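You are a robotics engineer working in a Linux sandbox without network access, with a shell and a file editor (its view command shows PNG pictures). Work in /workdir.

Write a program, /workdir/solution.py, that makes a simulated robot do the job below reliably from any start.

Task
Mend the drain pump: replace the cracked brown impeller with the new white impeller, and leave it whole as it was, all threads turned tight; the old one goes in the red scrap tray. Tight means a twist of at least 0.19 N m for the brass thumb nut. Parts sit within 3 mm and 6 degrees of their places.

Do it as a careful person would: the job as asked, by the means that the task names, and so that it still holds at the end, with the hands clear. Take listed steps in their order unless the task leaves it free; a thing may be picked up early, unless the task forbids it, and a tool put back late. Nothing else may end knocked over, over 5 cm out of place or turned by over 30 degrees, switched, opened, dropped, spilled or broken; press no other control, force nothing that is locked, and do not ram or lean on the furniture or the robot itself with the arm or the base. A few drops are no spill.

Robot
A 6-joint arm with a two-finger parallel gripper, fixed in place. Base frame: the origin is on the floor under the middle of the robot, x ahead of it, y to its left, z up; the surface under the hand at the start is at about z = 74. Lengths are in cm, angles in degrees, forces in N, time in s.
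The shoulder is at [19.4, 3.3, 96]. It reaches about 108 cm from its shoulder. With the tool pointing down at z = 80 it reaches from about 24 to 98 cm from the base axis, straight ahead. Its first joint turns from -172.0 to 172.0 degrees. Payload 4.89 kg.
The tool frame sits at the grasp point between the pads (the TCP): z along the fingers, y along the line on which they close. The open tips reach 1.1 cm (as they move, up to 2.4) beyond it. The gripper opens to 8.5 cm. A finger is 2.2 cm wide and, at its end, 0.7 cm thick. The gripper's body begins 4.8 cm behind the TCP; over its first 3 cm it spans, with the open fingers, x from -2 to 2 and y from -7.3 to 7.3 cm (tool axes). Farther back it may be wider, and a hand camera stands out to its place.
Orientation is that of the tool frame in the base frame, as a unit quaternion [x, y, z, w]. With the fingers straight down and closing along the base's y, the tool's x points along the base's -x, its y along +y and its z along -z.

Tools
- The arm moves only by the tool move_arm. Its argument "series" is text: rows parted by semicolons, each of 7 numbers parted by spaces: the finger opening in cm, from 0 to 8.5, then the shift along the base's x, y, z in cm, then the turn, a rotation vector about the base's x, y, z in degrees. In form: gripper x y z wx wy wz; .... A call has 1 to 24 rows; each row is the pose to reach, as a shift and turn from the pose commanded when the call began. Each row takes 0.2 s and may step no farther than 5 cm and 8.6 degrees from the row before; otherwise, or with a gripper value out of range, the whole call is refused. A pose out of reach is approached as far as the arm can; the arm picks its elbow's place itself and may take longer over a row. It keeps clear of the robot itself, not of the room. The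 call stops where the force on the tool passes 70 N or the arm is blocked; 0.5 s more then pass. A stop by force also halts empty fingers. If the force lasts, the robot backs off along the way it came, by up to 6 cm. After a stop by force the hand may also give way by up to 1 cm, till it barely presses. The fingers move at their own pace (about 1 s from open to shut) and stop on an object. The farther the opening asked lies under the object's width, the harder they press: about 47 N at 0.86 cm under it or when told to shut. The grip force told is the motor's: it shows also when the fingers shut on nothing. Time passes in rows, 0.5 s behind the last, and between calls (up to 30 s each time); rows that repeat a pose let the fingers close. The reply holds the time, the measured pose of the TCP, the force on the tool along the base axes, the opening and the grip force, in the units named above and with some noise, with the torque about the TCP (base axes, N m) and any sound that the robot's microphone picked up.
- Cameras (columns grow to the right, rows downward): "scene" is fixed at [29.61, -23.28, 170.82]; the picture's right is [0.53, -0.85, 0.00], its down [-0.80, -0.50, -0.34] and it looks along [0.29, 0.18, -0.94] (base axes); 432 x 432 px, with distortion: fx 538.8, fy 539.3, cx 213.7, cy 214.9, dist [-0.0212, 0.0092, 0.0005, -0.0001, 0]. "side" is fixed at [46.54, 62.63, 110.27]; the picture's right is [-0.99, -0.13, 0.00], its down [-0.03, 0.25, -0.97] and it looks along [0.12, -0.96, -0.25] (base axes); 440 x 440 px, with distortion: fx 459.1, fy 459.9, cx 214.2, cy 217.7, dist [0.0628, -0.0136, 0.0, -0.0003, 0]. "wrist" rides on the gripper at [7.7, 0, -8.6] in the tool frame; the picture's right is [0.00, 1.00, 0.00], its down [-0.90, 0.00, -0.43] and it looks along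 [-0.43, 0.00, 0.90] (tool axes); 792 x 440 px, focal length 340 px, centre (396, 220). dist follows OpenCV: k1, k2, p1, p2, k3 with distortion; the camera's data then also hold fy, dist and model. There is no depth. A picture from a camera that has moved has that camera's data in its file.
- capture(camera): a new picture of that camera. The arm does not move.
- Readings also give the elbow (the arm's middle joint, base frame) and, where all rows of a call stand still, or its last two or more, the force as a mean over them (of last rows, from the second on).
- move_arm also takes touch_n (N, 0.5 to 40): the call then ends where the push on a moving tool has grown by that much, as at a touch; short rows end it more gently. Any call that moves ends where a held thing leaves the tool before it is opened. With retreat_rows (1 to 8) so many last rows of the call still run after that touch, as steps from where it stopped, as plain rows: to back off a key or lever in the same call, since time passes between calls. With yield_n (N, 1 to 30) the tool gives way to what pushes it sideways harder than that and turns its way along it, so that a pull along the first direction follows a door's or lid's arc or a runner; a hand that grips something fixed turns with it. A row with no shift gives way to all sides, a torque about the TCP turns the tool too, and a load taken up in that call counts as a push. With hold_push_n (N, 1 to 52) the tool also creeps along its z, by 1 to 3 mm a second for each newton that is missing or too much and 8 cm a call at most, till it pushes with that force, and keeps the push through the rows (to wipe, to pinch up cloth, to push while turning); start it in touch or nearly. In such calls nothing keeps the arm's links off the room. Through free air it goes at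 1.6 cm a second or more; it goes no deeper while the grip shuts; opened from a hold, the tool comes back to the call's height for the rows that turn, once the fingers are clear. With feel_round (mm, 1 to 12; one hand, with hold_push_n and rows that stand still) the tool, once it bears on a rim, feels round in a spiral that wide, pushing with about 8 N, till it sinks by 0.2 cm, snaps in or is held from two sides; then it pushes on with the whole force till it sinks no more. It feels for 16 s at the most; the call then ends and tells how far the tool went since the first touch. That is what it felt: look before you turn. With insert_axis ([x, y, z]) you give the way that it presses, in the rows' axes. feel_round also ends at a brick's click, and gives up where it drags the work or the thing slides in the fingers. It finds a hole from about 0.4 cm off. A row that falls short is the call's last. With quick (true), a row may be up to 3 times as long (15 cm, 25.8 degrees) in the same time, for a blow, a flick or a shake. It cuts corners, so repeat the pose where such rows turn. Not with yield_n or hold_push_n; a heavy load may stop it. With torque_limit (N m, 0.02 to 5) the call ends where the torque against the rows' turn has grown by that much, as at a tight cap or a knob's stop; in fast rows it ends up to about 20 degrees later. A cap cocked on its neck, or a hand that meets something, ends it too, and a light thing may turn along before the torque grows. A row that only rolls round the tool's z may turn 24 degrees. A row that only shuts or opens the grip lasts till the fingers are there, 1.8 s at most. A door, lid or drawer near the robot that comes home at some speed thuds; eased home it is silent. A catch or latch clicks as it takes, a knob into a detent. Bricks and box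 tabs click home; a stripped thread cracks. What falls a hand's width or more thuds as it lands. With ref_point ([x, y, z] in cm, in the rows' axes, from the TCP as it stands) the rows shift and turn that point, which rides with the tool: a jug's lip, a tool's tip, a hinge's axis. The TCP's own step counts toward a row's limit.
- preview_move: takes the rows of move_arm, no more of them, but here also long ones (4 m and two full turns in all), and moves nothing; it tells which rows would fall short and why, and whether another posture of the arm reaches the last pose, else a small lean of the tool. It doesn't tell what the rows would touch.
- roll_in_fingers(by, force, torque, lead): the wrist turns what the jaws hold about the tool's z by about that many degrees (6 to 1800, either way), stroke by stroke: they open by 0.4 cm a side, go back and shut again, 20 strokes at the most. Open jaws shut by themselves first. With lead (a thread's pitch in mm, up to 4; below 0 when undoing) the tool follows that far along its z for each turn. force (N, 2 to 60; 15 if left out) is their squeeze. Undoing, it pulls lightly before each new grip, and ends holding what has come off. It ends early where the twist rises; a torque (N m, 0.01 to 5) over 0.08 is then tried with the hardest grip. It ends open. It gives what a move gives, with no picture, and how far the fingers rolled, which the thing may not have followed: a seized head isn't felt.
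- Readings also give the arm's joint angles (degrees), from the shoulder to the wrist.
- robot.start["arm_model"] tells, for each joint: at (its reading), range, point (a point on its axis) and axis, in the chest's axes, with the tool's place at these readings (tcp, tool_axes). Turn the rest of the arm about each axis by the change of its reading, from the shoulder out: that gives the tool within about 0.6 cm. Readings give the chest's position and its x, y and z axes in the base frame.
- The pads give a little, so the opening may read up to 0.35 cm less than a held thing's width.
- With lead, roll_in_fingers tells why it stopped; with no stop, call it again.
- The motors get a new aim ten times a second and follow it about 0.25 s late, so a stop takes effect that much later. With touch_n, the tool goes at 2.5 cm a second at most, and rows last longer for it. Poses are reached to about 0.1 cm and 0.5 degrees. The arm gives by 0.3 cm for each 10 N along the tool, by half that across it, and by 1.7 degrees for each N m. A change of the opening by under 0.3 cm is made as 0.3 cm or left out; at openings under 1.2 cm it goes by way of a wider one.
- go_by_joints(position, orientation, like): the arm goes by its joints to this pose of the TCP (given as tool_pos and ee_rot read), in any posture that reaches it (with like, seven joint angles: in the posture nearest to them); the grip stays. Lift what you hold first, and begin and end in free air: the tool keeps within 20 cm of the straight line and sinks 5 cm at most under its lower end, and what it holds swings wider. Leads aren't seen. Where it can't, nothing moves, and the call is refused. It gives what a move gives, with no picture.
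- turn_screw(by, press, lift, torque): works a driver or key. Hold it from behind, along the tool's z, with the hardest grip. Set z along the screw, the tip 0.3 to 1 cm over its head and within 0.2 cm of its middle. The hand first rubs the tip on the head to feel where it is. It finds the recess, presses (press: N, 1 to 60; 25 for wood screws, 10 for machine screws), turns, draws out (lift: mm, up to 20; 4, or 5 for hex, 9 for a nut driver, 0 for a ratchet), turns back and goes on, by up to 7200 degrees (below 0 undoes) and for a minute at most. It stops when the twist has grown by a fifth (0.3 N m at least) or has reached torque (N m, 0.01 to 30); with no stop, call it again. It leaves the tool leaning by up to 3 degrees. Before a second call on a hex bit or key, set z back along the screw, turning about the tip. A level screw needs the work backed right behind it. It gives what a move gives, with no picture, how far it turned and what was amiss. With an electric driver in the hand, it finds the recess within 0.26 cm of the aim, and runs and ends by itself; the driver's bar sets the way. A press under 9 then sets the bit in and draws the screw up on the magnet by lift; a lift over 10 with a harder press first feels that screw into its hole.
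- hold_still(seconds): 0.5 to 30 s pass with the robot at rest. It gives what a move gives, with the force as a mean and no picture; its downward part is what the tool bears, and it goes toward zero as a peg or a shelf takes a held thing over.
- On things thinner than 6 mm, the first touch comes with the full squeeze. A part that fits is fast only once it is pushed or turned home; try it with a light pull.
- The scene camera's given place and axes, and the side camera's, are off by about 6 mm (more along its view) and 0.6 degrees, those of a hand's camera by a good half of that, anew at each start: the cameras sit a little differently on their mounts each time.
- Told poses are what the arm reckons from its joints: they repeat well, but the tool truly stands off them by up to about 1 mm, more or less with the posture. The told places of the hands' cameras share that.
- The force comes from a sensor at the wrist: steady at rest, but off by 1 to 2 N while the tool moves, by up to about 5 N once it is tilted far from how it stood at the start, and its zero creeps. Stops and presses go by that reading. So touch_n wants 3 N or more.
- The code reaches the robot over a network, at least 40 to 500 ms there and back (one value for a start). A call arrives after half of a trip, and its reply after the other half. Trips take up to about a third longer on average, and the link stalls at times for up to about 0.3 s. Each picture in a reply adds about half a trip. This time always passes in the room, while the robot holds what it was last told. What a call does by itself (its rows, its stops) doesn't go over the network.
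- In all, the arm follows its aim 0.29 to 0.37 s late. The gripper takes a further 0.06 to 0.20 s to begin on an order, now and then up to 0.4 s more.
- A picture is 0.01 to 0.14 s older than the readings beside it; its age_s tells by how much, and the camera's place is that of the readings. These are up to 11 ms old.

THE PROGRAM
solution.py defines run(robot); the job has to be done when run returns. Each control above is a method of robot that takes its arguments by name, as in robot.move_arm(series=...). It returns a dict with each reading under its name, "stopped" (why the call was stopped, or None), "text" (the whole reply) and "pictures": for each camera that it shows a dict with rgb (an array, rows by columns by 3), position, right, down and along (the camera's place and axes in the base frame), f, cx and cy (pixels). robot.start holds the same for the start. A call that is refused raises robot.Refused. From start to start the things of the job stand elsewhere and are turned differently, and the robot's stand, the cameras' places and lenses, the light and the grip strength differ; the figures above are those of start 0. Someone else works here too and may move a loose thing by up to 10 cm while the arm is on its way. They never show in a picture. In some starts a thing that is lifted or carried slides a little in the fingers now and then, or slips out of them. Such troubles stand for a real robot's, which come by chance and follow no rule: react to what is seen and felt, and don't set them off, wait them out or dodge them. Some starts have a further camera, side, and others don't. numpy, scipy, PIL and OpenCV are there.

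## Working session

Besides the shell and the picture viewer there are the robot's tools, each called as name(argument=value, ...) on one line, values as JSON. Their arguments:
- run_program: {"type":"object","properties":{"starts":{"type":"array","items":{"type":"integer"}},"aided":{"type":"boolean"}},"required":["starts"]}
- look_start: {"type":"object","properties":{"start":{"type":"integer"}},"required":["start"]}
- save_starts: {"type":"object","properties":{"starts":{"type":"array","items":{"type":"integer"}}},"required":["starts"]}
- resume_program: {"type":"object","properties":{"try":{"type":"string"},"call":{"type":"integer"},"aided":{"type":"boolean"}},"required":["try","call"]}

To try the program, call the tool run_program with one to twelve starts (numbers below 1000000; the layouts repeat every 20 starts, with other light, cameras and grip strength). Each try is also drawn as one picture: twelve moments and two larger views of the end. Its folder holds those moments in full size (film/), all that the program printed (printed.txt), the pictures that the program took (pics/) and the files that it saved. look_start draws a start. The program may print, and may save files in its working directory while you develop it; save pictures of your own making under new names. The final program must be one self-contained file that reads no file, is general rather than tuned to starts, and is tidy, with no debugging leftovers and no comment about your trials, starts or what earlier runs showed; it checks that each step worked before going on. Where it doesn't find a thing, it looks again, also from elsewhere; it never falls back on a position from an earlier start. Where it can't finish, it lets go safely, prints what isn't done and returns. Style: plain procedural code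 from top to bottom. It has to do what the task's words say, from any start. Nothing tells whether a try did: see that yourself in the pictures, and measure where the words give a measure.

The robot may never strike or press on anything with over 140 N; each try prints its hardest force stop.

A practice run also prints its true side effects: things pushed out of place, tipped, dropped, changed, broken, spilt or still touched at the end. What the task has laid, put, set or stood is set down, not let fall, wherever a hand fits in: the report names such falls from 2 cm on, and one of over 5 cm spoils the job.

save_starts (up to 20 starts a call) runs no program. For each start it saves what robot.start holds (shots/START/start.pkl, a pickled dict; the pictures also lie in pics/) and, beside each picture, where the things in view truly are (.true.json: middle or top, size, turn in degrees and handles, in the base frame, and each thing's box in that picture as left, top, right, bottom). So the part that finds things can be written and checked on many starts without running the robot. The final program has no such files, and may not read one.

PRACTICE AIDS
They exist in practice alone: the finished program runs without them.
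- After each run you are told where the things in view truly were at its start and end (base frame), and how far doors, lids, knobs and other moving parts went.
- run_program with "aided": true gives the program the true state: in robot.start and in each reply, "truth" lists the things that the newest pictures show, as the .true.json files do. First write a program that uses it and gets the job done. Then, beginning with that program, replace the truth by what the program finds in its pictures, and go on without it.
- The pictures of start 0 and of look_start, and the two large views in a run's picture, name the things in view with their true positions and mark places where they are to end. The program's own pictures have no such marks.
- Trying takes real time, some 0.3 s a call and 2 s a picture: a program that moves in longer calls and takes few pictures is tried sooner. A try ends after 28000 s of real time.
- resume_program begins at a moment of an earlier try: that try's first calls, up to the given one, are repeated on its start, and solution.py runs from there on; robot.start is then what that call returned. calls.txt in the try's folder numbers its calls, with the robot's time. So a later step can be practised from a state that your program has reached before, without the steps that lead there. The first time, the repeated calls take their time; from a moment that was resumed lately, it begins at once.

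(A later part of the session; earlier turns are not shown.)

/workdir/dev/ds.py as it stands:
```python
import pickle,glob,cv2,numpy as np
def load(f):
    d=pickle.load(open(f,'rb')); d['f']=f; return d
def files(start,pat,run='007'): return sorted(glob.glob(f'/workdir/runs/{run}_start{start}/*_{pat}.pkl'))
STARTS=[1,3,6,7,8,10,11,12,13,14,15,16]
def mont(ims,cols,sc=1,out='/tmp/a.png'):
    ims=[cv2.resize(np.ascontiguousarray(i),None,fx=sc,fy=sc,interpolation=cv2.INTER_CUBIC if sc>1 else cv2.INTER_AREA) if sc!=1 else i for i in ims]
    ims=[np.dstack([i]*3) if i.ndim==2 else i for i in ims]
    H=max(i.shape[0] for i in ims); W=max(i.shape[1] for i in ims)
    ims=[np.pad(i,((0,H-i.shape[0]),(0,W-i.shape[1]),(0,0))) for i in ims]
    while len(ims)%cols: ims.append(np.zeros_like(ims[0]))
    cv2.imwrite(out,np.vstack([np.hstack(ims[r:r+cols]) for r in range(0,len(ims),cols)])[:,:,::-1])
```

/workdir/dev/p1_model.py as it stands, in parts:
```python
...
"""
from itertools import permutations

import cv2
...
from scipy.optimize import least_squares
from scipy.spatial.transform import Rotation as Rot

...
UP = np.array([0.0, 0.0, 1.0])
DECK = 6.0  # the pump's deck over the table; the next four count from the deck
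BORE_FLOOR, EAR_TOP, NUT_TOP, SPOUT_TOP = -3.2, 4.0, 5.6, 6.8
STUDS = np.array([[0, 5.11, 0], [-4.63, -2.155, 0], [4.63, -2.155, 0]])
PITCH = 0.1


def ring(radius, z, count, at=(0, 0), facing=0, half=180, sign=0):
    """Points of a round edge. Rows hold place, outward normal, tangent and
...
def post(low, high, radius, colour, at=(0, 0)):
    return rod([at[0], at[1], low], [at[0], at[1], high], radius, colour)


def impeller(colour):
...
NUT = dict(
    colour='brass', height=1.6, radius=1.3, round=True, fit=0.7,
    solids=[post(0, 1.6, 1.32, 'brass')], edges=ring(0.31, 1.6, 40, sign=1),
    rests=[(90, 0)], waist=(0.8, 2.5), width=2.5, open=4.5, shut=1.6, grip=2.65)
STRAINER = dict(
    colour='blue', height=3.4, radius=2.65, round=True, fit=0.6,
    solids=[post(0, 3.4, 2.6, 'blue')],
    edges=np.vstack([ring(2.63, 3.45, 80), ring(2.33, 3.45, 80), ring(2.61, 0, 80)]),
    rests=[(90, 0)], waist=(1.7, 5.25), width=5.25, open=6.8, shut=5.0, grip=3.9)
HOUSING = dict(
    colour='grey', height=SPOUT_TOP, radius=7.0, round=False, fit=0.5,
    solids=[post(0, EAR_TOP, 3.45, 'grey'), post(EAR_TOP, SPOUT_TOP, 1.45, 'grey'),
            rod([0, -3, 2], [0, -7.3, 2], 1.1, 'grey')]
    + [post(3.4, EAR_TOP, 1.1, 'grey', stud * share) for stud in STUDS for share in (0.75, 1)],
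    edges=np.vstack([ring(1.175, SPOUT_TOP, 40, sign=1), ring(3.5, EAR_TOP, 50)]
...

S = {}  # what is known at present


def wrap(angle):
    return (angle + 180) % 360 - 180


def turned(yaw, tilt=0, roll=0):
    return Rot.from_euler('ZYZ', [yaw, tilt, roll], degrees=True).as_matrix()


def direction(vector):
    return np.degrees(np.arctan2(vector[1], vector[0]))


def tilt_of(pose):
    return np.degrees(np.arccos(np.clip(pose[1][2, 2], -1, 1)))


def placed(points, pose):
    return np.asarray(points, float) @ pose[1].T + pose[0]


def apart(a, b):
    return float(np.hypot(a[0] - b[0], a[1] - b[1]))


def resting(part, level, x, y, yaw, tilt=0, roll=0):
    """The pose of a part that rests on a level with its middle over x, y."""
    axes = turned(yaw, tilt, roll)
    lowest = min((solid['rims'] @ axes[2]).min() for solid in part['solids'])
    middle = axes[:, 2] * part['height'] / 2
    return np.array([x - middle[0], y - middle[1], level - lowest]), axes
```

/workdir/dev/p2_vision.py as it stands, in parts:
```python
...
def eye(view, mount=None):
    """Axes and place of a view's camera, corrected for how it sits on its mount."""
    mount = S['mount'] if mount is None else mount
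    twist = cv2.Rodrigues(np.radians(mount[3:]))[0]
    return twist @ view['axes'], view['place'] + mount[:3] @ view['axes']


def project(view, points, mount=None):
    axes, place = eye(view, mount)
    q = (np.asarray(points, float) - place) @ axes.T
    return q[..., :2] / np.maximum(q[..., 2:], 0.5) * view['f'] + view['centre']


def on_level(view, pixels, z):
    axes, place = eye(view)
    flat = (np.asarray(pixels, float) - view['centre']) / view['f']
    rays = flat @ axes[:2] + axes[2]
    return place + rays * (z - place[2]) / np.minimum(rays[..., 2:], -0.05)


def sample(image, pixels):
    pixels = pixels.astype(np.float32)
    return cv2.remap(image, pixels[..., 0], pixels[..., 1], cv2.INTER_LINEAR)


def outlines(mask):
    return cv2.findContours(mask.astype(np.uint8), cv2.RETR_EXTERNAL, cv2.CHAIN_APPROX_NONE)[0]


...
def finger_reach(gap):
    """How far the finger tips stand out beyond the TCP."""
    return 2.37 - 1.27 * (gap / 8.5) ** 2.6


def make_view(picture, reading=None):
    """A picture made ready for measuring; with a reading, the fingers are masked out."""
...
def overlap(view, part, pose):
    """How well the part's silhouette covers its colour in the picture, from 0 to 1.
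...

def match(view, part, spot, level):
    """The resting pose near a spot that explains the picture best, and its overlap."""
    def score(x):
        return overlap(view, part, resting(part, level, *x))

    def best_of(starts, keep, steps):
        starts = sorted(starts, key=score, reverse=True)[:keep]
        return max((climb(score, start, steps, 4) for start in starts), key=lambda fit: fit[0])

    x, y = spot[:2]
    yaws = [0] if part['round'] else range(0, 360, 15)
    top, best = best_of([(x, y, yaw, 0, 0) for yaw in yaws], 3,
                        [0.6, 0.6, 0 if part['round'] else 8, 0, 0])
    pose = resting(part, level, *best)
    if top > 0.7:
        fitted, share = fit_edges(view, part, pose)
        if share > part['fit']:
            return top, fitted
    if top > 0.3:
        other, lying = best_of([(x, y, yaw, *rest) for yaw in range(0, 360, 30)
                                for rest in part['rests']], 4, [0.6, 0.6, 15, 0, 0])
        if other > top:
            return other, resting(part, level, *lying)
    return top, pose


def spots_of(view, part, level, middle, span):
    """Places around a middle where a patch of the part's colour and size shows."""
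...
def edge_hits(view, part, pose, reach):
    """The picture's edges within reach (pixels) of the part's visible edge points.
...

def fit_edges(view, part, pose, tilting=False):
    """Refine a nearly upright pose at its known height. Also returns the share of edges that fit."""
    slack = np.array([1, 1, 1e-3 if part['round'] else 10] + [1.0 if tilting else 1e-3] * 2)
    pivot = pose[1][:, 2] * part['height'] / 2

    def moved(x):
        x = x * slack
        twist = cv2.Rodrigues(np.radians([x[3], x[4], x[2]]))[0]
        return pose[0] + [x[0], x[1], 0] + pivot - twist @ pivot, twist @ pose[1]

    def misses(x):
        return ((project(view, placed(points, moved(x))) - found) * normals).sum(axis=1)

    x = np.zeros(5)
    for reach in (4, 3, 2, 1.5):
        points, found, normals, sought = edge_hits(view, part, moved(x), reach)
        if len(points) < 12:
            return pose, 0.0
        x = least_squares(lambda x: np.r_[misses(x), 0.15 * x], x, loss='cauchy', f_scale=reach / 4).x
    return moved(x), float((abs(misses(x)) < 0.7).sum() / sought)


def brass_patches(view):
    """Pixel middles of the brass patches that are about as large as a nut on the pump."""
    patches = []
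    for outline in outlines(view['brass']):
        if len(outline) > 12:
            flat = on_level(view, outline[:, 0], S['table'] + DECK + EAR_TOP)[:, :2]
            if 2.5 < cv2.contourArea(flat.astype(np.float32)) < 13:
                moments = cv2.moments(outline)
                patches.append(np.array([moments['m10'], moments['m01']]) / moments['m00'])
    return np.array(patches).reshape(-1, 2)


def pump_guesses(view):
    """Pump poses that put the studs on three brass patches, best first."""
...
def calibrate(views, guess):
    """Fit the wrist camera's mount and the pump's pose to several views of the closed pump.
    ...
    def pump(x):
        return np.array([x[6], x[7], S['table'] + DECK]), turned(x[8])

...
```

View /tmp/a.png

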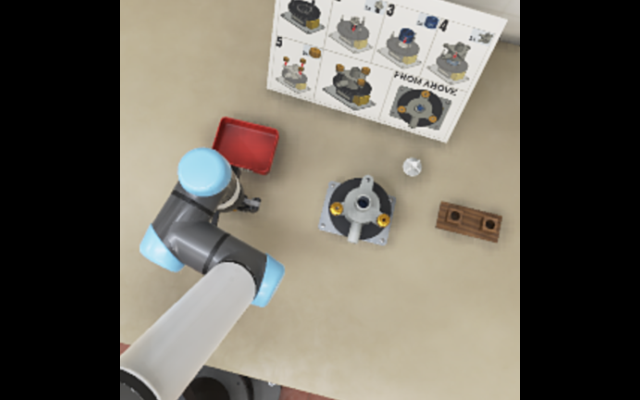

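```bash
cd /workdir/dev; python - <<'E'
s=open('p1_model.py').read()
s=s.replace("post(0, 1.6, 1.32, 'brass')","post(0, 1.6, 1.23, 'brass')")
s=s.replace("PITCH = 0.1\n","""STUD_TOP, TRAY_FLOOR, TRAY_RIM = 5.0, 0.4, 3.5
PITCH = 0.1  # of the nuts' thread
TIGHT = 0.33  # N m, as the wrist feels it: well over what is asked, for the thread's friction
BASE = np.array([6.0, 0.0])  # the axis of the arm's first joint
REACH = 88.5  # of the wrist, from that axis
HIGH = 31.0  # over the table: the TCP's height for looking around, above all that stands there
""")
s=s.replace("S = {}  # what is known at present\n","""S = {}  # what is known at present
""")
open('p1_model.py','w').write(s)
s=open('p2_vision.py').read()
a=s.index('def fit_edges'); b=s.index('def brass_patches')
s=s[:a]+'''def fit_edges(view, part, pose, tilt=0.0, rise=0.0):
    """Refine a nearly upright pose; tilt and rise tell how far these may be off, too.
    Also returns the share of the part's edges that fit."""
    slack = np.array([1, 1, rise, tilt, tilt, 0 if part['round'] else 10])
    pivot = pose[1][:, 2] * part['height'] / 2

    def moved(x):
        twist = cv2.Rodrigues(np.radians(x[3:] * slack[3:]))[0]
        return pose[0] + x[:3] * slack[:3] + pivot - twist @ pivot, twist @ pose[1]

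    def misses(x):
        return ((project(view, placed(points, moved(x))) - found) * normals).sum(axis=1)

    x = np.zeros(6)
    for reach in (4, 3, 2, 1.5):
        points, found, normals, sought = edge_hits(view, part, moved(x), reach)
        if len(points) < 12:
            return pose, 0.0
        x = least_squares(lambda x: np.r_[misses(x), 0.5 * x], x, loss='cauchy', f_scale=reach / 4).x
    return moved(x), float((abs(misses(x)) < 0.7).sum() / sought)


def spokes_on_top(view, pose):
    """The strainer's pose, turned over if its spokes show at the other end."""
    def spokes(z):
        circles = placed([ring(radius, z, 96)[:, :3] for radius in (1.0, 1.4, 1.8, 2.1)], pose)
        shades = sample(view['smooth'], project(view, circles)) @ [-1, 0, 1]
        return abs(np.fft.rfft(shades.mean(axis=0))[12])

    if spokes(STRAINER['height']) >= spokes(0):
        return pose
    return placed(STRAINER['height'] * UP, pose), pose[1] @ turned(0, 180)


def tray_middle(view):
    """The middle of the red tray's floor, or None unless the whole tray shows."""
    for outline in sorted(outlines(view['red']), key=cv2.contourArea, reverse=True)[:4]:
        rim = on_level(view, outline[:, 0], S['table'] + TRAY_RIM - 1)[:, :2]
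        middle, sides, _ = cv2.minAreaRect(rim.astype(np.float32))
        if 9 < min(sides) < 12.5 and 12 < max(sides) < 16:
            return np.array([*middle, S['table'] + TRAY_FLOOR])
    return None


'''+s[b:]
s=s.replace('''def match(view, part, spot, level):
    """The resting pose near a spot that explains the picture best, and its overlap."""''','''def match(view, part, spot, level):
    """The overlap and the resting pose near a spot that explains the picture best."""''')
open('p2_vision.py','w').write(s)
E
cat > p3_move.py <<'E'
# ---------------------------------------------------------------- moving

def here():
    return np.array(S['now']['tool_pos'], float)


def wrist_angle():
    return S['now']['joint angles'][-1]


def aim(heading, lean=0):
    """The tool's orientation; with a lean its fingers point along the heading."""
    return Rot.from_euler('ZY', [heading, 180 - lean], degrees=True)


def bearing(place):
    """The heading at a place for which the last joint is in the middle of its range."""
    return direction(place[:2] - BASE) - np.degrees(np.arcsin(13.3 / max(apart(place, BASE), 15)))


def heading_now():
    about = S['now']['joint angles'][0] - wrist_angle()
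    closing = Rot.from_quat(S['now']['ee_rot']).apply([0, 1, 0])
    return about + wrap(direction(closing) - 90 - about)


def lean_now():
    fingers = Rot.from_quat(S['now']['ee_rot']).apply(UP) @ turned(heading_now())
    return np.degrees(np.arctan2(fingers[0], -fingers[2]))


def send(rows, **options):
    """Run rows of move_arm. True if the call was stopped."""
    series = '; '.join(' '.join(f'{value:.3f}' for value in row) for row in rows)
    S['now'] = S['robot'].move_arm(series=series, **options)
    S['opening'] = rows[-1][0]
    return bool(S['now']['stopped'])


def grip(opening):
    send([[opening, 0, 0, 0, 0, 0, 0]])


def wait(seconds):
    send([[S['opening'], 0, 0, 0, 0, 0, 0]] * round(seconds / 0.2))


def spin(angle, rise=0.0, opening=None, pace=23.5, **options):
    """Turn the upright tool about its axis, anticlockwise, after setting the fingers."""
    rows = [] if opening in (None, S['opening']) else [[opening, 0, 0, 0, 0, 0, 0]]
    count = int(np.clip(np.ceil(abs(angle) / pace), 1, 23))
    rows += [[S['opening'] if opening is None else opening, 0, 0, rise * share, 0, 0, angle * share]
             for share in np.arange(1, count + 1) / count]
    return send(rows, **options)


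def go(target, heading=None, lean=None, opening=None, step=4.0, **options):
    """Move the TCP to a target, curving round the robot. True if the move was stopped."""
    target = np.array(target, float)
    opening = S['opening'] if opening is None else opening
    lean = lean_now() if lean is None else lean
    lean = 0 if abs(lean) < 3 else lean
    heading = heading_now() if heading is None else heading
    heading = bearing(target) + np.clip(wrap(heading - bearing(target)), -172, 172)
    turn = heading - heading_now()
    if abs(turn) > 56 + 2 * np.linalg.norm(target - here()) and abs(lean) + abs(lean_now()) < 1:
        if spin(np.clip(turn, wrist_angle() - 170, wrist_angle() + 170)):
            return True
    first, last = (np.array([apart(place, BASE), direction(place[:2] - BASE), place[2], angle])
                   for place, angle in ((here(), heading_now()), (target, heading)))
    stance = Rot.from_euler('z', -first[3], degrees=True) * Rot.from_quat(S['now']['ee_rot'])
    tipping = (aim(0, lean) * stance.inv()).as_rotvec(degrees=True)
    change = last - first
    length = np.linalg.norm([change[0], np.radians(change[1]) * max(first[0], last[0]), change[2]])
    count = int(np.ceil(max(length / step, np.hypot(np.linalg.norm(tipping), change[3]) / 8, 1)))

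    def waypoint(k):
        radius, around, z, angle = first + change * k / count
        return (np.r_[BASE, z] + radius * turned(around)[:, 0], Rot.from_euler('z', angle, degrees=True)
                * Rot.from_rotvec(tipping * k / count, degrees=True) * stance)

    for begin in range(0, count, 24):
        origin, attitude = waypoint(begin)
        poses = [waypoint(k + 1) for k in range(begin, min(count, begin + 24))]
        if send([[opening, *(place - origin), *(axes * attitude.inv()).as_rotvec(degrees=True)]
                 for place, axes in poses], **options):
            return True
    return False


def settle(target, heading):
    """Bring the upright tool exactly to a pose close by."""
    for _ in range(4):
        askew = (aim(heading) * Rot.from_quat(S['now']['ee_rot']).inv()).magnitude()
        if np.linalg.norm(here() - target) < 0.03 and np.degrees(askew) < 0.25:
            return
        go(target, heading, 0)


def rise_to(z, step=4.0):
    return here()[2] < z - 0.3 and go([*here()[:2], z], step=step)


def travel(target, heading, lean=0, opening=None, over=15.0):
    """Go up, across at a height over the table that clears the pump, and down to a target."""
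    z = max(S['table'] + over + finger_reach(S['opening']), target[2])
    return (rise_to(z, 2.5) or go([*target[:2], z], heading, lean, opening)
            or z > target[2] + 0.1 and go(target, heading, lean, step=2.5))


def feel_down(depth, force=4):
    """Lower the tool slowly until it touches. True if it was stopped within the depth."""
    return go(here() - depth * UP, step=0.2, touch_n=force)


def look():
    S['now'] = S['robot'].capture(camera='wrist')
    return make_view(S['now']['pictures']['wrist'], S['now'])


def within(place, radius):
    """The place, or the nearest one that the arm reaches with ease up to that radius."""
    out = np.array(place[:2]) - BASE
    return BASE + out * np.clip(np.linalg.norm(out), 32, radius) / np.linalg.norm(out)


def look_over(place, swing=0):
    """A view from high above a place."""
    target = np.r_[within(place, 77), S['table'] + HIGH]
    if travel(target, direction(place[:2] - BASE) + swing, opening=None if S['held'] else 8.5):
        wait(1)
    return look()


# ---------------------------------------------------------------- room to work

def beside_pump(x, y, z=0.0):
    return placed([x, y, z], S['pump'])


def usual_heading():
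    """The heading that keeps the camera on the pump's outlet side."""
    return direction(S['pump'][1][:, 1])


def map_table(views):
    """Points on top of all that isn't seen to be bare table."""
    x, y = np.meshgrid(np.arange(-50, 51), np.arange(-40, 36))
    cells = placed(np.dstack([x, y, np.full(x.shape, -DECK)]), S['pump'])
    heights = np.where(np.hypot(x, y) < 12, DECK + SPOUT_TOP, HIGH - 4)
    for view in views:
        pixels = project(view, cells)
        heights[sample(view['red'] + view['brown'], pixels) > 0.99] = np.minimum(
            heights, TRAY_RIM)[sample(view['red'] + view['brown'], pixels) > 0.99]
        heights[sample(view['table'], pixels) > 0.99] = 0
    heights[np.hypot(x, y) < 7] = DECK + SPOUT_TOP
    S['fixed'] = (cells + heights[..., None] * UP)[heights > 0]


def obstacles(thing):
    """Points on top of everything but this thing."""
    return np.vstack([S['fixed']] + [placed(solid['rims'][::2], other['pose'])
                                     for other in S['things'] if other is not thing and other['pose']
                                     for solid in other['part']['solids']])


def awkwardness(tcp, heading, lean, opening, around):
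    """A cost for a pose of the hand that is close to the points around, or hard to reach."""
    half, tip = opening / 2, finger_reach(opening)
    hand = [[x, side * y, z] for side in (-1, 1) for x in (-1.2, 1.2)
            for y, z in ((half + 0.8, tip), (half + 2, -1.5), (half + 3.2, -4.5))]
    hand += [[x, y, -7] for x in (6, 10) for y in (-2.5, 2.5)]
    hand = np.vstack([hand] + [ring(4 - z / 20, z, 6)[:, :3] for z in (-8, -14, -20, -26)])
    hand = placed(hand, (tcp, aim(heading, lean).as_matrix()))
    gaps = np.hypot(hand[:, None, 0] - around[:, 0], hand[:, None, 1] - around[:, 1])
    gaps[around[:, 2] < hand[:, 2:] - 0.7] = np.inf
    wrist = tcp - 25 * aim(heading, lean).apply(UP)
    hard = not 28 < apart(wrist, BASE) < REACH or abs(wrap(heading - bearing(tcp))) > 160
    return float((np.maximum(3 - gaps.min(axis=1), 0) ** 2).sum() + 1000 * hard)


def free_spot(thing):
    """The place on the bare table nearest to where the thing is best put."""
    x, y = np.meshgrid(np.arange(-34, 35), np.arange(-24, 9))
    spots = placed(np.dstack([x, y, np.full(x.shape, -DECK)]), S['pump']).reshape(-1, 3)
    room = KDTree(obstacles(thing)[:, :2]).query(spots[:, :2])[0]
    radii = np.linalg.norm(spots[:, :2] - BASE, axis=1)
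    cost = (np.linalg.norm(spots - beside_pump(*thing['wish'], -DECK), axis=1)
            + 20 * np.maximum(thing['part']['radius'] + 4.5 - room, 0) + 1000 * (abs(radii - 58) > 22))
    return spots[cost.argmin()]


E
cat > p4_job.py <<'E'
# ---------------------------------------------------------------- finding

def find_pump():
    """Find the pump, learn how the wrist camera sits and how high the table is, and map the table."""
    scene = S['robot'].start['pictures'].get('scene')
    lookouts = [guess[:2] for guess in pump_guesses(make_view(scene))[:1]] if scene else []
    lookouts += [BASE + 58 * turned(angle)[:2, 0] for angle in (15, 55, -25, 90, -65, 35, -5)]
    for lookout in lookouts:
        S['mount'] = np.zeros(6)
        for guess in pump_guesses(look_over(lookout))[:1]:
            views = [look_over(guess, swing) for swing in (60, 0)]
            if any(calibrate(views, closer) > 0.6 for closer in pump_guesses(views[1])[:1]):
                return measure_pump(views)
    raise RuntimeError('the pump is nowhere to be seen')


def measure_pump(views):
    heading = usual_heading()
    for swing, ahead, z in ((110, 3, 13), (60, 7, 20), (-60, -3, 20), (-110, 3, 13), (0, 3, 13)):
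        go(S['pump'][0] + ahead * turned(heading + swing)[:, 0] + z * UP, heading + swing)
        wait(0.2)
        views.append(look())
    go(beside_pump(0, 0, SPOUT_TOP + 5), heading, opening=1.5)
    wait(0.6)
    if not feel_down(6):
        raise RuntimeError('the top of the pump is not where it is seen')
    S['table'] = here()[2] - finger_reach(1.5) - SPOUT_TOP - DECK
    if calibrate(views, [*S['pump'][0][:2], heading - 90]) < 0.7:
        raise RuntimeError('the pump cannot be measured')
    map_table(views + [look_over(beside_pump(x, -17)) for x in (16, -16)])


def sightings(view, thing, level):
    """Poses on a level in which the thing may show, nearest to its last place first."""
    part = thing['part']
    last = (thing['pose'] or S['pump'])[0]
    taken = [other['pose'][0] for other in S['things']
             if other is not thing and other['part'] is part and other['pose']]
    on_table = level < S['pump'][0][2] - 1
    spots = spots_of(view, part, level, *((here(), 36) if on_table else (S['pump'][0], 7)))
    fits = [match(view, part, spot, level) for spot in spots
            if all(apart(spot, place) > 1.8 for place in taken)]
    return sorted((pose for score, pose in fits if score > 0.6), key=lambda pose: apart(pose[0], last))


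def search(thing):
    """Look for a thing from place after place: on the table, then on top of the pump.
    A sighting counts when a second view from another side bears it out."""
    part, table, deck = thing['part'], S['table'], S['pump'][0][2]
    lookouts = [thing['pose'][0]] * 2 if thing['pose'] else []
    lookouts += [beside_pump(x, y) for x, y in ((8, -12), (8, 4), (20, 14), (-4, 14), (-22, 4),
                                                (-18, -16), (24, -16), (0, -26))]
    plan = [(place, table) for place in lookouts]
    plan += [(beside_pump(0, 0), level) for level in (deck, deck + EAR_TOP, deck + BORE_FLOOR)]
    for lookout, level in plan + plan:
        for pose in sightings(look_over(lookout), thing, level)[:3]:
            middle = middle_of(part, pose)
            for swing in (40, -40):
                score, again = match(look_over(middle, swing), part, middle, level)
                if score > 0.7 and apart(middle_of(part, again), middle) < 1.5:
                    thing.update(pose=again, level=level)
                    if level == table:
                        S['fixed'] = S['fixed'][np.hypot(*(S['fixed'] - middle).T[:2]) > part['radius'] + 1]
                    return
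    raise RuntimeError(f"the {thing['name']} is nowhere to be seen")


def best_heading(thing, place, headings):
    """Of these headings, the one that leaves the hand most room around a part standing at a place."""
    part, around = thing['part'], obstacles(thing)
    if apart(place, S['pump'][0]) < 1:
        return usual_heading()
    return min(headings, key=lambda heading: abs(wrap(heading - headings[0])) / 100
               + awkwardness(place + part['grip'] * UP, heading, 0, part['open'], around))


def grip_heading(thing):
    place, axes = thing['pose']
    if thing['part']['round']:
        return best_heading(thing, place, usual_heading() + np.arange(0, 360, 15))
    return best_heading(thing, place, direction(axes[:, 1]) + np.array([0, 30, -30, 60, -60, 90, -90]))


def ready_to_take(thing):
    return tilt_of(thing['pose']) < 10 and apart(thing['pose'][0], BASE) < REACH


def study(thing):
    """Look at a thing from close above its last place. True if it is there."""
    part, pose = thing['part'], thing['pose']
    middle = middle_of(part, pose)
    heading = grip_heading(thing) if ready_to_take(thing) else direction(middle[:2] - BASE)
    z = max(thing['level'] + part['grip'] + 7, S['table'] + 17.5)
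    travel(np.r_[within(middle, REACH - 1), z], heading, opening=part['open'] if ready_to_take(thing) else 8.5)
    view = look()
    fitted, share = fit_edges(view, part, pose)
    if tilt_of(pose) > 10 or share < part['fit'] or apart(fitted[0], pose[0]) > 0.3:
        score, fitted = match(view, part, middle, thing['level'])
        if score < 0.65:
            return False
    thing['pose'] = spokes_on_top(view, fitted) if part is STRAINER else fitted
    return True


# ---------------------------------------------------------------- taking and putting

def holding(width):
    return abs(S['now']['finger_gap'] - width) < 0.35 and S['now']['gripper_force'] > 3


def let_go(opening, back=3.0):
    """Open the fingers and draw them back along their length."""
    grip(opening)
    S['held'] = None
    go(here() - back * aim(heading_now(), lean_now()).apply(UP), step=2)


def still_held(stopped, width):
    """After a move: True if it ran its course with the thing in the fingers."""
    if stopped or not holding(width):
        wait(1.4)
        if not holding(width):
            print(f"The {S['held']['name']} has slipped out of the fingers.")
            S['held'] = None
        return False
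    return True


def take(thing):
    """Grip an upright thing from above, making sure on the way down that it stays put."""
    part, heading = thing['part'], grip_heading(thing)
    for over in (4.5, 4.5, 0):
        target = thing['pose'][0] + (part['grip'] + over) * UP
        stopped = over and here()[2] > target[2] + 0.5 and go([*target[:2], here()[2]], heading, 0, part['open'])
        stopped = stopped or go(target, heading, 0, step=2 if over else 0.5, **({} if over else {'touch_n': 8}))
        fitted, share = fit_edges(look(), part, thing['pose'])
        if stopped or share < 0.7 * part['fit'] or apart(fitted[0], thing['pose'][0]) > 0.25:
            let_go(part['open'], 4.5 - over + 1)
            return False
        thing['pose'] = fitted
    settle(thing['pose'][0] + part['grip'] * UP, heading)
    grip(part['shut'])
    if not holding(part['width']):
        let_go(part['open'])
        return False
    S['held'] = thing
    return True


def stand_up(thing):
    """Move a thing that lies, or stands too far out, to a free spot and turn it towards upright."""
    part, pose, around = thing['part'], thing['pose'], obstacles(thing)
    height, width = part['waist']
    waist, tilt, opening = placed(height * UP, pose), tilt_of(pose), min(width + 2.2, 8.5)

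    def tcp_for(point, heading, lean, depth):
        return point - (finger_reach(width) - depth) * aim(heading, lean).apply(UP)

    def choice(heading, way, lean):
        floor = thing['level'] + 0.25 + 1.1 * abs(np.sin(np.radians(lean)))
        depth = min(1.1, (waist[2] - floor) / np.cos(np.radians(lean)))
        final = np.clip(lean - way * tilt, -58, 30)
        cost = awkwardness(tcp_for(waist, heading, lean, depth), heading, lean, opening, around)
        return (cost + 0.3 * (tilt - abs(final - lean)) + 0.02 * abs(lean) + 20 * max(0.8 - depth, 0),
                heading, way, lean, final, depth)

    foot = direction(-pose[1][:, 2])
    ways = ([(foot, 1), (foot + 180, -1)] if 10 < tilt < 170 else [(heading, 1) for heading in range(0, 360, 15)])
    _, heading, way, lean, final, depth = min(choice(*way, lean) for way in ways for lean in range(-42, 29, 7))
    back = -5 * aim(heading, lean).apply(UP)
    travel(tcp_for(waist, heading, lean, depth) + back, heading, lean, opening)
    score, again = match(look(), part, middle_of(part, pose), thing['level'])
    if score < 0.55 or apart(middle_of(part, again), middle_of(part, pose)) > 1:
        return
    if abs(again[1][:, 2] @ pose[1][:, 2]) > 0.95:
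        waist = waist + middle_of(part, again) - middle_of(part, pose)
    go(tcp_for(waist, heading, lean, depth) + back, heading, lean)
    go(here() - back, step=0.5, touch_n=6)
    grip(width - 0.25 if part is STRAINER else width - 0.9)
    if not holding(width):
        return let_go(opening, 5)

    S['held'], spot = thing, free_spot(thing)
    left = resting(part, S['table'], *spot[:2], 0, tilt - abs(final - lean))
    point = np.r_[spot[:2], placed(height * UP, left)[2] + 1.5]
    heading = min(bearing(spot) + (np.array([75, 90, 105, -75, -90, -105]) if final < -30 else np.array([0, 30, -30])),
                  key=lambda heading: awkwardness(tcp_for(point, heading, final, depth), heading, final, opening, around))
    thing['pose'] = pose
    if not still_held(travel(tcp_for(point, heading, final, depth), heading, final, over=17), width):
        if S['held']:
            raise RuntimeError(f"the way with the {thing['name']} is blocked")
        return
    feel_down(3.5)
    let_go(opening, 5)
    thing.update(pose=resting(part, S['table'], *spot[:2], 0), level=S['table'])


def fetch(thing):
    """Get a thing upright into the fingers, wherever it is and however it lies."""
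    for _ in range(12):
        if not thing['pose'] or not study(thing):
            search(thing)
        elif not ready_to_take(thing):
            stand_up(thing)
        elif take(thing):
            return
    raise RuntimeError(f"the {thing['name']} cannot be picked up")


def carry(place, heading):
    """Carry what is held over the pump's top, to have its underside at a place. True if it got there."""
    part = S['held']['part']
    top = DECK + (SPOUT_TOP if part is NUT else STUD_TOP) + 1
    return still_held(travel(place + part['grip'] * UP, heading,
                             over=top + part['grip'] - finger_reach(part['shut'])), part['width'])


def set_down(thing, place):
    """Lower the thing from just above a place until it stands, and let go. True if it did."""
    part = thing['part']
    touched = feel_down(2.2)
    if not holding(part['width']):
        return still_held(True, part['width'])
    if not touched or abs(here()[2] - part['grip'] - place[2]) > 0.9:
        return False
    let_go(part['open'])
    thing.update(pose=(place, turned(heading_now() + thing['turn'])), level=place[2])
    return True


def park(thing):
    """Put the held thing down on a free spot of the table."""
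    for attempt in range(6):
        if not S['held']:
            fetch(thing)
        spot = free_spot(thing)
        if carry(spot + 1.2 * UP, usual_heading()) and set_down(thing, spot):
            return
        if S['held']:
            S['fixed'] = np.vstack([S['fixed'], spot + TRAY_RIM * UP])
    raise RuntimeError(f"the {thing['name']} cannot be put down")


def find_tray():
    lookouts = [S['tray']] * 2 if 'tray' in S else []
    for lookout in lookouts + [beside_pump(x, y) for x in (-24, 0, 24) for y in (8, -12, 18)]:
        ahead = 5 * turned(direction(lookout[:2] - BASE))[:, 0]
        if (middle := tray_middle(look_over(lookout + ahead))) is not None:
            S['tray'] = middle
            return
    raise RuntimeError('the scrap tray is nowhere to be seen')


def over_tray():
    """True if the tray's floor shows all round the place where the held thing is to stand."""
    view = look()
    pixels = project(view, S['tray'] + ring(3.3, 0, 36)[:, :3])[None]
    red, bare = (sample(view[name], pixels).sum() for name in ('red', 'table'))
    return red > 8 and bare < 1


def scrap(thing):
    """Take the old impeller out and stand it in the tray."""
    find_tray()
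    for _ in range(6):
        if not S['held']:
            fetch(thing)
        if not carry(S['tray'] + (TRAY_RIM + 1) * UP, usual_heading()):
            continue
        if over_tray() and carry(S['tray'] + 1.2 * UP, usual_heading()) and over_tray():
            if set_down(thing, S['tray']):
                return
        elif S['held']:
            find_tray()
    raise RuntimeError('the old impeller cannot be put in the tray')


# ---------------------------------------------------------------- fitting

def offer(thing, seat, mouth, heading):
    """Bring the thing just gripped exactly over its seat, its underside at the height of the mouth.
    False if it has moved in the fingers, or left them, on the way."""
    part = thing['part']
    give = 0 if part is NUT else 1.5
    gripped = here()
    if not still_held(go(gripped + 0.5 * UP, step=1), part['width']):
        return False
    view = look()
    pose, share = fit_edges(view, part, (thing['pose'][0] + here() - gripped, thing['pose'][1]), give)
    if share < 0.6 * part['fit'] or tilt_of(pose) > 4:
        return False
    axes, place = eye(view)
    hold = axes @ (pose[0] - place), axes @ pose[1]
    seen = project(view, placed(part['edges'][:, :3], fit_edges(view, part, pose, give, 0.3)[0]))
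    if not part['round']:
        heading = heading_now() + wrap(direction(seat[1][:, 0]) - direction(pose[1][:, 0]))
    target = np.r_[seat[0][:2], mouth + part['grip']]
    if not carry(target + (2.5 - part['grip']) * UP, heading):
        return False
    for over in (2.5, 0, 0):
        if over == 0 and here()[2] > target[2] + 1:
            if not still_held(go(target, heading, step=0.5, touch_n=5), part['width']):
                return False
        settle(target + over * UP, heading)
        view = look()
        axes, place = eye(view)
        pose = place + hold[0] @ axes, axes.T @ hold[1]
        fitted, share = fit_edges(view, part, pose, give, 0.3)
        slide = np.linalg.norm(project(view, placed(part['edges'][:, :3], fitted)) - seen, axis=1).mean()
        note('offer', share=share, slide=slide, tilt=tilt_of(pose), off=pose[0] - here())
        if share < 0.5 * part['fit'] or slide > 1.5:
            print(f"The {thing['name']} has moved in the fingers.")
            return still_held(False, part['width']) and False
        target = np.r_[seat[0][:2], mouth] + here() - pose[0]
        if not part['round']:
            heading = heading_now() + wrap(direction(seat[1][:, 0]) - direction(pose[1][:, 0]))
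    settle(target, heading)
    return True


def sink(depth, slack):
    """Lower what is offered until it stops within the slack of the depth, feeling round for
    the way in if it stops short. True if it went in."""
    start, heading = here(), heading_now()
    width = S['held']['part']['width']
    for shift in np.vstack([np.zeros(3), ring(0.07, 0, 6)[:, :3], ring(0.14, 0, 8)[:, :3]]):
        if shift.any():
            go([*here()[:2], min(here()[2] + 0.4, start[2])], step=1)
            settle(np.r_[(start + shift)[:2], here()[2]], heading)
        for force in (4, 8):
            touched = feel_down(here()[2] - start[2] + depth + 0.5, force)
            note('sink', short=here()[2] - start[2] + depth, shift=shift)
            if not holding(width):
                return still_held(True, width)
            if here()[2] - start[2] + depth < slack:
                return touched
    go(start, step=1)
    return False


def install(thing, seat, mouth):
    """Put a loose part into its seat in the pump and see that it sits there."""
    part = thing['part']
    for _ in range(6):
        fetch(thing)
        if offer(thing, seat, mouth, usual_heading()) and sink(mouth - seat[0][2], 0.15):
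            let_go(part['open'], 5)
            thing.update(pose=seat, level=seat[0][2])
            fitted, share = fit_edges(look(), part, seat)
            note('seated', share=share, off=fitted[0] - seat[0])
            if share > 0.7 * part['fit'] and apart(fitted[0], seat[0]) < 0.2:
                return
        elif S['held']:
            park(thing)
    raise RuntimeError(f"the {thing['name']} does not go into its seat")


# ---------------------------------------------------------------- nuts

def pull():
    return S['now']['force'][2]


def unscrew(nut):
    """Undo a nut stroke by stroke, pulling lightly, until it comes off in the fingers."""
    above = nut['pose'][0] + (NUT['grip'] + 4.5) * UP
    heading = bearing(above) - 165
    travel(above, heading, opening=3.5)
    for over in (4.5, 0):
        go(nut['pose'][0] + (NUT['grip'] + over) * UP, heading, step=0.5, touch_n=8)
        settle(np.r_[nut['pose'][0][:2], here()[2]], heading)
        fitted, share = fit_edges(look(), NUT, nut['pose'])
        note('stud', share=share, off=fitted[0] - nut['pose'][0])
        if share > NUT['fit'] and apart(fitted[0], nut['pose'][0]) < 0.15:
            nut['pose'] = nut['seat'] = fitted
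    for stroke in range(14):
        lift = PITCH * 330 / 360
        height = nut['seat'][0][2] + min(stroke * lift, 0.6)
        go(np.r_[nut['seat'][0][:2], height + NUT['grip']], heading)
        free = pull()
        first = 24 if stroke == 0 else 0
        if first:
            spin(first, opening=NUT['shut'], pace=8)
        spin(330 - first, lift + 0.3, NUT['shut'])
        note('undo', pull=pull() - free)
        if not holding(NUT['width']):
            raise RuntimeError('a nut cannot be gripped')
        if stroke > 3 and pull() > free - 3 and not go(here() + 1.2 * UP, step=0.3, touch_n=5):
            S['held'] = nut
            return
        spin(wrist_angle() - 165, -0.3, 3.4)
    raise RuntimeError('a nut does not come off')


def regrip(nut, turned_by):
    """Open, turn back for a whole stroke and centre the fingers on a nut that is on its stud."""
    spin(wrist_angle() + 165, opening=3.4)
    up = max(0.55 - turned_by * PITCH / 360, 0)
    go(nut['seat'][0] + (NUT['grip'] + up) * UP, bearing(nut['seat'][0]) + 165)


def start_thread(nut):
    """Turn the nut that sits on the stud's tip until a light pull shows that the thread has caught."""
    for _ in range(3):
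        spin(wrist_angle() - 165, -PITCH, NUT['shut'], hold_push_n=5, torque_limit=0.2)
        low = here()
        note('started', z=low[2])
        go(low + 0.45 * UP, step=0.25)
        note('pulled', pull=pull() - S['free'])
        if pull() < S['free'] - 3:
            go(low + 0.05 * UP, step=0.25)
            return True
        if not feel_down(1) or here()[2] > nut['seat'][0][2] + NUT['grip'] + 0.7:
            return False
        regrip(nut, 0)
    grip(NUT['shut'])
    return False


def nudge_tight():
    """Turn on in small steps, feeling the twist. True once it is tight; False if it is still slack."""
    twists = []
    while wrist_angle() < 166:
        spin(-4, opening=NUT['shut'])
        twists.append(S['now']['moment'][2])
        if sum(twist >= TIGHT for twist in twists[-3:]) >= 2:
            note('tight', twists=twists)
            return True
        if len(twists) > 4 and max(twists[-5:]) < 0.1:
            break
    note('slack', twists=twists)
    return False


def run_down(nut):
    """Screw a started nut down until it is tight."""
    turned_by = 330
    for _ in range(24):
        if wrist_angle() > 120:
            regrip(nut, turned_by)
        before = wrist_angle()
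        stopped = spin(before - 160, (before - 160) * PITCH / 360, NUT['shut'],
                       23.5 if turned_by < 1750 else 14.5, torque_limit=0.2)
        note('do', turned=turned_by)
        if not holding(NUT['width']):
            break
        if (stopped or turned_by > 2300) and nudge_tight():
            return let_go(3.5, 4.5)
        turned_by += wrist_angle() - before
    raise RuntimeError('a nut does not get tight')


def screw_on(nut):
    """Put a loose nut back on its stud and tighten it."""
    seat = nut['seat']
    mouth = S['pump'][0][2] + STUD_TOP + 0.5
    for _ in range(6):
        fetch(nut)
        if offer(nut, seat, mouth, bearing(seat[0]) + 165):
            S['free'] = pull()
            if sink(mouth - seat[0][2] - 0.6, 0.14) and start_thread(nut):
                S['held'] = None
                nut.update(pose=seat, level=seat[0][2])
                return run_down(nut)
        if S['held']:
            park(nut)
    raise RuntimeError('a nut does not go on its stud')


def check_nut(nut):
    """See that a nut is down on the housing, and feel that it is still tight."""
    tcp = nut['seat'][0] + NUT['grip'] * UP
    heading = bearing(tcp) + 60
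    travel(tcp + 4.5 * UP, heading, opening=3.5)
    go(tcp, heading, step=0.5, touch_n=8)
    settle(tcp, heading)
    fitted, share = fit_edges(look(), NUT, nut['seat'])
    note('check', share=share, off=fitted[0] - nut['seat'][0])
    if nudge_tight():
        let_go(3.5, 4.5)
    else:
        run_down(nut)
    if share < NUT['fit'] or apart(fitted[0], nut['seat'][0]) > 0.2:
        raise RuntimeError('a nut is tight, but is not seen to be down on the housing')


# ---------------------------------------------------------------- the job

def add_thing(name, part, wish, seat=None):
    """Note a loose thing: the spot beside the pump where it is best put down, and its seat in the pump."""
    pose = seat and (beside_pump(*seat), S['pump'][1])
    S['things'].append(dict(name=name, part=part, wish=wish, pose=pose, seat=pose,
                            level=pose and pose[0][2], turn=-90))
    return S['things'][-1]


def mend(todo):
    find_pump()
    nuts = [add_thing('nut', NUT, (14 + 7 * k, -11), [*stud[:2], EAR_TOP]) for k, stud in enumerate(STUDS)]
    housing = add_thing('housing', HOUSING, (-20, -13), [0, 0, 0])
    strainer = add_thing('strainer', STRAINER, (-14.5, 0), [0, 0, 0])
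    old = add_thing('old impeller', impeller('brown'), (0, -17), [0, 0, BORE_FLOOR])
    new = add_thing('new impeller', impeller('white'), (0, -17))
    search(new)
    todo.pop(0)

    for nut in nuts:
        unscrew(nut)
        park(nut)
    todo.pop(0)
    for thing in (housing, strainer):
        fetch(thing)
        park(thing)
    todo.pop(0)
    scrap(old)
    todo.pop(0)

    deck = S['pump'][0][2]
    install(new, old['seat'], deck + 0.9)
    todo.pop(0)
    install(strainer, strainer['seat'], deck + 1.0)
    install(housing, housing['seat'], deck + 2.2)
    todo.pop(0)
    for nut in nuts:
        screw_on(nut)
    for nut in nuts:
        check_nut(nut)
    todo.pop(0)


def clear_hands():
    """Put down what is still held, open the fingers and lift the hand out of the way."""
    if S['held'] and abs(lean_now()) < 3:
        with suppress(RuntimeError):
            park(S['held'])
    if S['held']:
        feel_down(here()[2] - S['table'])
    let_go(min(S['now']['finger_gap'] + 1.5, 8.5))
    rise_to(S['table'] + HIGH)


def run(robot):
    S.update(robot=robot, now=robot.start, opening=8.5, held=None, things=[], mount=np.zeros(6), table=74.0)
    todo = ['find the pump and the new impeller', 'take the nuts off', 'take the housing and the strainer off',
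            'put the old impeller in the scrap tray', 'put the new impeller in',
            'put the strainer and the housing back', 'screw the nuts on tight']
    try:
        mend(todo)
        print('The pump is mended.')
    except (RuntimeError, robot.Refused) as trouble:
        print(f"Stopped, as {trouble}. Not done: {'; '.join(todo)}.")
    clear_hands()
E
cat > p5_debug.py <<'E'


# ================= development only
import pickle, traceback, functools, time as _time
np.set_printoptions(precision=2, suppress=True, linewidth=200)
_log = open('log.txt', 'w'); _depth = [0]; _n = [0]
def _fmt(v):
    if isinstance(v, dict): return v.get('name', 'd')
    if isinstance(v, (float, np.floating)): return '%.2f' % v
    if isinstance(v, np.ndarray): return str(v) if v.size < 7 else 'A'
    if isinstance(v, tuple) and len(v) == 2 and getattr(v[1], 'shape', 0) == (3, 3): return 'P(%s t%.0f y%.1f)' % (v[0], tilt_of(v), direction(v[1][:, 0]))
    if isinstance(v, (tuple, list)): return '(' + ','.join(_fmt(x) for x in v[:45]) + ')'
    return str(v)
def note(tag, **kw):
    r = S['now']
    _log.write('%6.1f %s%s %s | %s F%s g%s/%s j%s%s\n' % (r.get('time', 0), ' ' * _depth[0], tag, ' '.join(k + '=' + _fmt(v) for k, v in kw.items()), r.get('tool_pos'), r.get('force'), r.get('finger_gap'), r.get('gripper_force'), round(r['joint angles'][-1]), ' STOP' if r.get('stopped') else '')); _log.flush()
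def _wrap(name, enter=True):
    f = globals()[name]
    def g(*a, **k):
        if enter: note('>' + name, a=a)
        _depth[0] += 1
        try: r = f(*a, **k)
        finally: _depth[0] -= 1
        note('<' + name, r=r, **({'pose': a[0]['pose']} if a and isinstance(a[0], dict) and 'pose' in a[0] else {}))
        return r
    globals()[name] = g
for _f in 'find_pump search stand_up park scrap install unscrew screw_on check_nut'.split(): _wrap(_f)
for _f in 'calibrate study take carry set_down offer start_thread sightings over_tray tray_middle'.split(): _wrap(_f, False)
_look = look
def look():
    v = _look(); _n[0] += 1
    pickle.dump(dict(pic=S['now']['pictures']['wrist'], r={k: x for k, x in S['now'].items() if k not in ('pictures', 'truth')}, mount=S['mount'], table=S['table'], pump=S.get('pump')), open('%03d_%d.pkl' % (_n[0], S['now'].get('time', 0)), 'wb'))
    return v
_send = send
def send(rows, **o):
    st = _send(rows, **o)
    if st and 'touch_n' not in o and 'torque_limit' not in o: note('STOPPED ' + S['now']['stopped'][:110])
    if S['now'].get('heard'): note('HEARD ' + str(S['now']['heard']))
    return st
_fit = fit_edges
def fit_edges(view, part, pose, *a):
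    r = _fit(view, part, pose, *a)
    if r[1] < part['fit']: note('lowfit', share=r[1], d=r[0][0] - pose[0], n=_n[0])
    return r
_map = map_table
def map_table(views):
    _map(views); note('map', table=S['table'], mount=S['mount'], pump=S['pump']); np.save('fixed.npy', (S['fixed'] - S['pump'][0]) @ S['pump'][1])
_run = run
def run(robot):
    try: _run(robot)
    except Exception: print(traceback.format_exc()[-900:])
    print('t', S['now'].get('time'))
E
python - <<'E'
s=open('p1_model.py').read()
s=s.replace("from itertools import permutations\n","from contextlib import suppress\nfrom itertools import permutations\n").replace("from scipy.spatial.transform","from scipy.spatial import KDTree\nfrom scipy.spatial.transform")
s=s.replace("def resting(",'''def middle_of(part, pose):
    return placed(part['height'] / 2 * UP, pose)


def resting(''')
open('p1_model.py','w').write(s)
E
cat > mk.sh <<'E'
cd /workdir/dev; cat p1_model.py p2_vision.py > vis.py
cat p1_model.py p2_vision.py p3_move.py p4_job.py > full.py
cat full.py p5_debug.py > ../solution.py
E
sh mk.sh; python -m pyflakes full.py 2>&1 | head; wc -l full.py; grep -n "capture" ../runs/007_start1/printed.txt | head -3; grep NEWKEY ../runs/007_start1/printed.txt | cut -c1-100
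```

```text
python3.13: No module named pyflakes
1182 full.py
NEWKEY joints allow a turn about the tool's z of [110.0, -230.0]
NEWKEY mean force [-0.21, -0.32, 0.51]
NEWKEY stopped in row 1 the force on the tool changed by as much as was asked; the commanded pose no
NEWKEY stopped in row 2 the force on the tool changed by as much as was asked; the commanded pose no
NEWKEY stopped in row 15 the torque grew by the amount asked; the commanded pose is now the measured
NEWKEY stopped in row 8 the torque grew by the amount asked; the commanded pose is now the measured 
```

```bash
cd /workdir/dev; wc -l p1_model.py p2_vision.py p3_move.py p4_job.py p5_debug.py full.py ../solution.py; python -c "import ast;ast.parse(open('../solution.py').read());print('ok')"; grep -c "^def " full.py; grep "^def " full.py | sed 's/(.*//' | sort | uniq -d; python - <<'E'
import ast,builtins
t=ast.parse(open('/workdir/solution.py').read())
defined=set(dir(builtins))
for n in ast.walk(t):
    if isinstance(n,(ast.FunctionDef,)): defined.add(n.name)
    if isinstance(n,ast.arg): defined.add(n.arg)
    if isinstance(n,ast.Name) and isinstance(n.ctx,ast.Store): defined.add(n.id)
    if isinstance(n,ast.alias): defined.add((n.asname or n.name).split('.')[0])
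    if isinstance(n,ast.ExceptHandler) and n.name: defined.add(n.name)
print({n.id for n in ast.walk(t) if isinstance(n,ast.Name) and n.id not in defined})
E
python - <<'E'
import pickle
st=pickle.load(open('/workdir/shots/0/start.pkl','rb')); print(list(st))
import numpy as np
from scipy.spatial.transform import Rotation as Rot
D=Rot.from_quat([0,1,0,0])
for h,l in((0,0),(40,25),(-100,-50)):
    print((Rot.from_euler('ZY',[h,-l],degrees=True)*D*Rot.from_euler('ZY',[h,180-l],degrees=True).inv()).magnitude())
E
```

```text
   127 p1_model.py
   311 p2_vision.py
   192 p3_move.py
   552 p4_job.py
    52 p5_debug.py
  1182 full.py
  1234 ../solution.py
  3650 total
ok
92
set()
['stopped', 'text', 'time', 'tool_pos', 'ee_rot', 'force', 'moment', 'finger_gap', 'gripper_force', 'joint angles', 'elbow', 'chest position', 'chest axes', 'pictures', 'arm_model']
1.2246467991473532e-16
7.376145397762941e-17
3.5108334685767007e-16
```

```bash
cd /workdir/dev; cat > ed.py <<'E'
def sub(f,*pairs):
    s=open('/workdir/dev/'+f).read()
    for a,b in zip(pairs[::2],pairs[1::2]):
        assert s.count(a)==1,(s.count(a),a)
        s=s.replace(a,b)
    open('/workdir/dev/'+f,'w').write(s)
E
python - <<'E'
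from ed import sub
sub('p3_move.py',
'''    z = max(S['table'] + over + finger_reach(S['opening']), target[2])
''','''    z = max(S['table'] + over + finger_reach(S['opening']), target[2])
    if apart(here(), target) < 1 and abs(wrap(heading - heading_now())) + abs(lean - lean_now()) < 5:
        z = max(here()[2], target[2])
''',
'''        heights[sample(view['red'] + view['brown'], pixels) > 0.99] = np.minimum(
            heights, TRAY_RIM)[sample(view['red'] + view['brown'], pixels) > 0.99]
''','''        heights[(sample(view['red'] + view['brown'], pixels) > 0.99) & (heights > 0)] = TRAY_RIM
''')
sub('p4_job.py',
'''    go(beside_pump(0, 0, SPOUT_TOP + 5), heading, opening=1.5)
''','''    calibrate(views, [*S['pump'][0][:2], heading - 90])
    go(beside_pump(0, 0, SPOUT_TOP + 5), heading, opening=1.5)
''',
'''                    thing.update(pose=again, level=level)
                    if level == table:
                        S['fixed'] = S['fixed'][np.hypot(*(S['fixed'] - middle).T[:2]) > part['radius'] + 1]
''','''                    if not thing['pose']:
                        S['fixed'] = S['fixed'][np.hypot(*(S['fixed'] - middle).T[:2]) > part['radius'] + 1.5]
                    thing.update(pose=again, level=level)
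''',
'''    S['held'] = thing
    return True
''','''    S['held'], thing['turn'] = thing, direction(thing['pose'][1][:, 0]) - heading
    return True
''',
'''def fetch(thing):
    """Get a thing upright into the fingers, wherever it is and however it lies."""
    for _ in range(12):
        if not thing['pose'] or not study(thing):
            search(thing)
        elif not ready_to_take(thing):
            stand_up(thing)
        elif take(thing):
            return
''','''def make_ready(thing):
    """See to it that a thing stands upright and in reach, wherever it is and however it lies."""
    for _ in range(10):
        if not study(thing):
            search(thing)
        elif ready_to_take(thing):
            return
        else:
            stand_up(thing)
    raise RuntimeError(f"the {thing['name']} cannot be stood up")


def fetch(thing):
    for _ in range(8):
        make_ready(thing)
        if take(thing):
            return
''',
'''def pull():
    return S['now']['force'][2]
''','''def caught():
    """Draw the gripped nut up gently. True if its thread holds it back."""
    return go(here() + 0.9 * UP, step=0.15, touch_n=4)
''',
"        free = pull()\n","        free = S['now']['force'][2]\n",
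"        note('undo', pull=pull() - free)\n","        note('undo', free=free)\n",
"pull() > free - 3 and not go(here() + 1.2 * UP, step=0.3, touch_n=5):","S['now']['force'][2] > free - 3 and not caught():",
'''        low = here()
        note('started', z=low[2])
        go(low + 0.45 * UP, step=0.25)
        note('pulled', pull=pull() - S['free'])
        if pull() < S['free'] - 3:
            go(low + 0.05 * UP, step=0.25)
            return True
        if not feel_down(1) or''','''        note('started')
        if caught():
            return True
        if not feel_down(1.5) or''',
'''        if offer(nut, seat, mouth, bearing(seat[0]) + 165):
            S['free'] = pull()
            if sink(mouth - seat[0][2] - 0.6, 0.14) and start_thread(nut):
                S['held'] = None
                nut.update(pose=seat, level=seat[0][2])
                return run_down(nut)
''','''        if (offer(nut, seat, mouth, bearing(seat[0]) + 165)
                and sink(mouth - seat[0][2] - 0.6, 0.14) and start_thread(nut)):
            S['held'] = None
            nut.update(pose=seat, level=seat[0][2])
            return run_down(nut)
''',
'''    search(new)
''','''    search(new)
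    if not ready_to_take(new):
        make_ready(new)
''')
E
sh mk.sh; cat > t9.py <<'E'
from ds import *
from vis import *
import pickle
np.set_printoptions(precision=2,suppress=True,linewidth=200)
S['table']=74
CAL=pickle.load(open('cal2.pkl','rb')); E=[];sp=[]
for s in STARTS:
    S['mount']=CAL[s][0]
    for f in files(s,'c0')[:1]+files(s,'left_crack')+files(s,'carried_crack')+files(s,'cal')[3:]:
        d=load(f); v=make_view(d['pic'],d['r']); m=tray_middle(v); t=[t for t in d['truth'] if 'tray' in t['name']]
        E.append(f[-9:-4]+(' None' if m is None else ' %.1f'%apart(m,t[0]['centre']) if t else ' ??'))
    d=load(files(s,'far_strai')[-1]); v=make_view(d['pic'],d['r']); t=[t for t in d['truth'] if 'strai' in t['name']][0]
    q,p=match(v,STRAINER,t['centre'],74); sp.append(tilt_of(spokes_on_top(v,p)))
print(E,sp)
E
python t9.py
```

```text
['01_c0 0.1', 'crack 0.2', 'crack 0.1', '6_cal None', '7_cal 0.1', '01_c0 0.1', 'crack 0.1', 'crack 0.1', '6_cal None', '7_cal 0.2', '01_c0 0.2', 'crack 0.2', 'crack 0.2', '6_cal None', '7_cal 0.0', '01_c0 0.1', 'crack 0.3', 'crack 0.2', '6_cal None', '7_cal 0.2', '01_c0 0.1', 'crack 0.2', 'crack 0.2', '6_cal None', '7_cal 0.0', '01_c0 0.1', 'crack 0.3', 'crack 0.3', '6_cal None', '7_cal 0.3', '01_c0 0.0', 'crack 0.2', 'crack 0.2', '6_cal None', '7_cal 0.1', '01_c0 0.1', 'crack 0.2', 'crack 0.2', '6_cal None', '7_cal 0.1', '01_c0 0.1', 'crack 0.2', 'crack 0.2', '6_cal None', '7_cal 0.2', '01_c0 0.1', 'crack 0.3', 'crack 0.2', '6_cal None', '7_cal 0.2', '01_c0 0.1', 'crack 0.2', 'crack 0.2', '6_cal None', '7_cal 0.1', '01_c0 0.2', 'crack 0.2', 'crack 0.2', '6_cal None', '7_cal 0.2'] [np.float64(0.0), np.float64(0.0), np.float64(0.0), np.float64(0.0), np.float64(0.0), np.float64(0.0), np.float64(0.0), np.float64(0.0), np.float64(0.0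), np.float64(0.0), np.float64(0.0), np.float64(0.0)]
```

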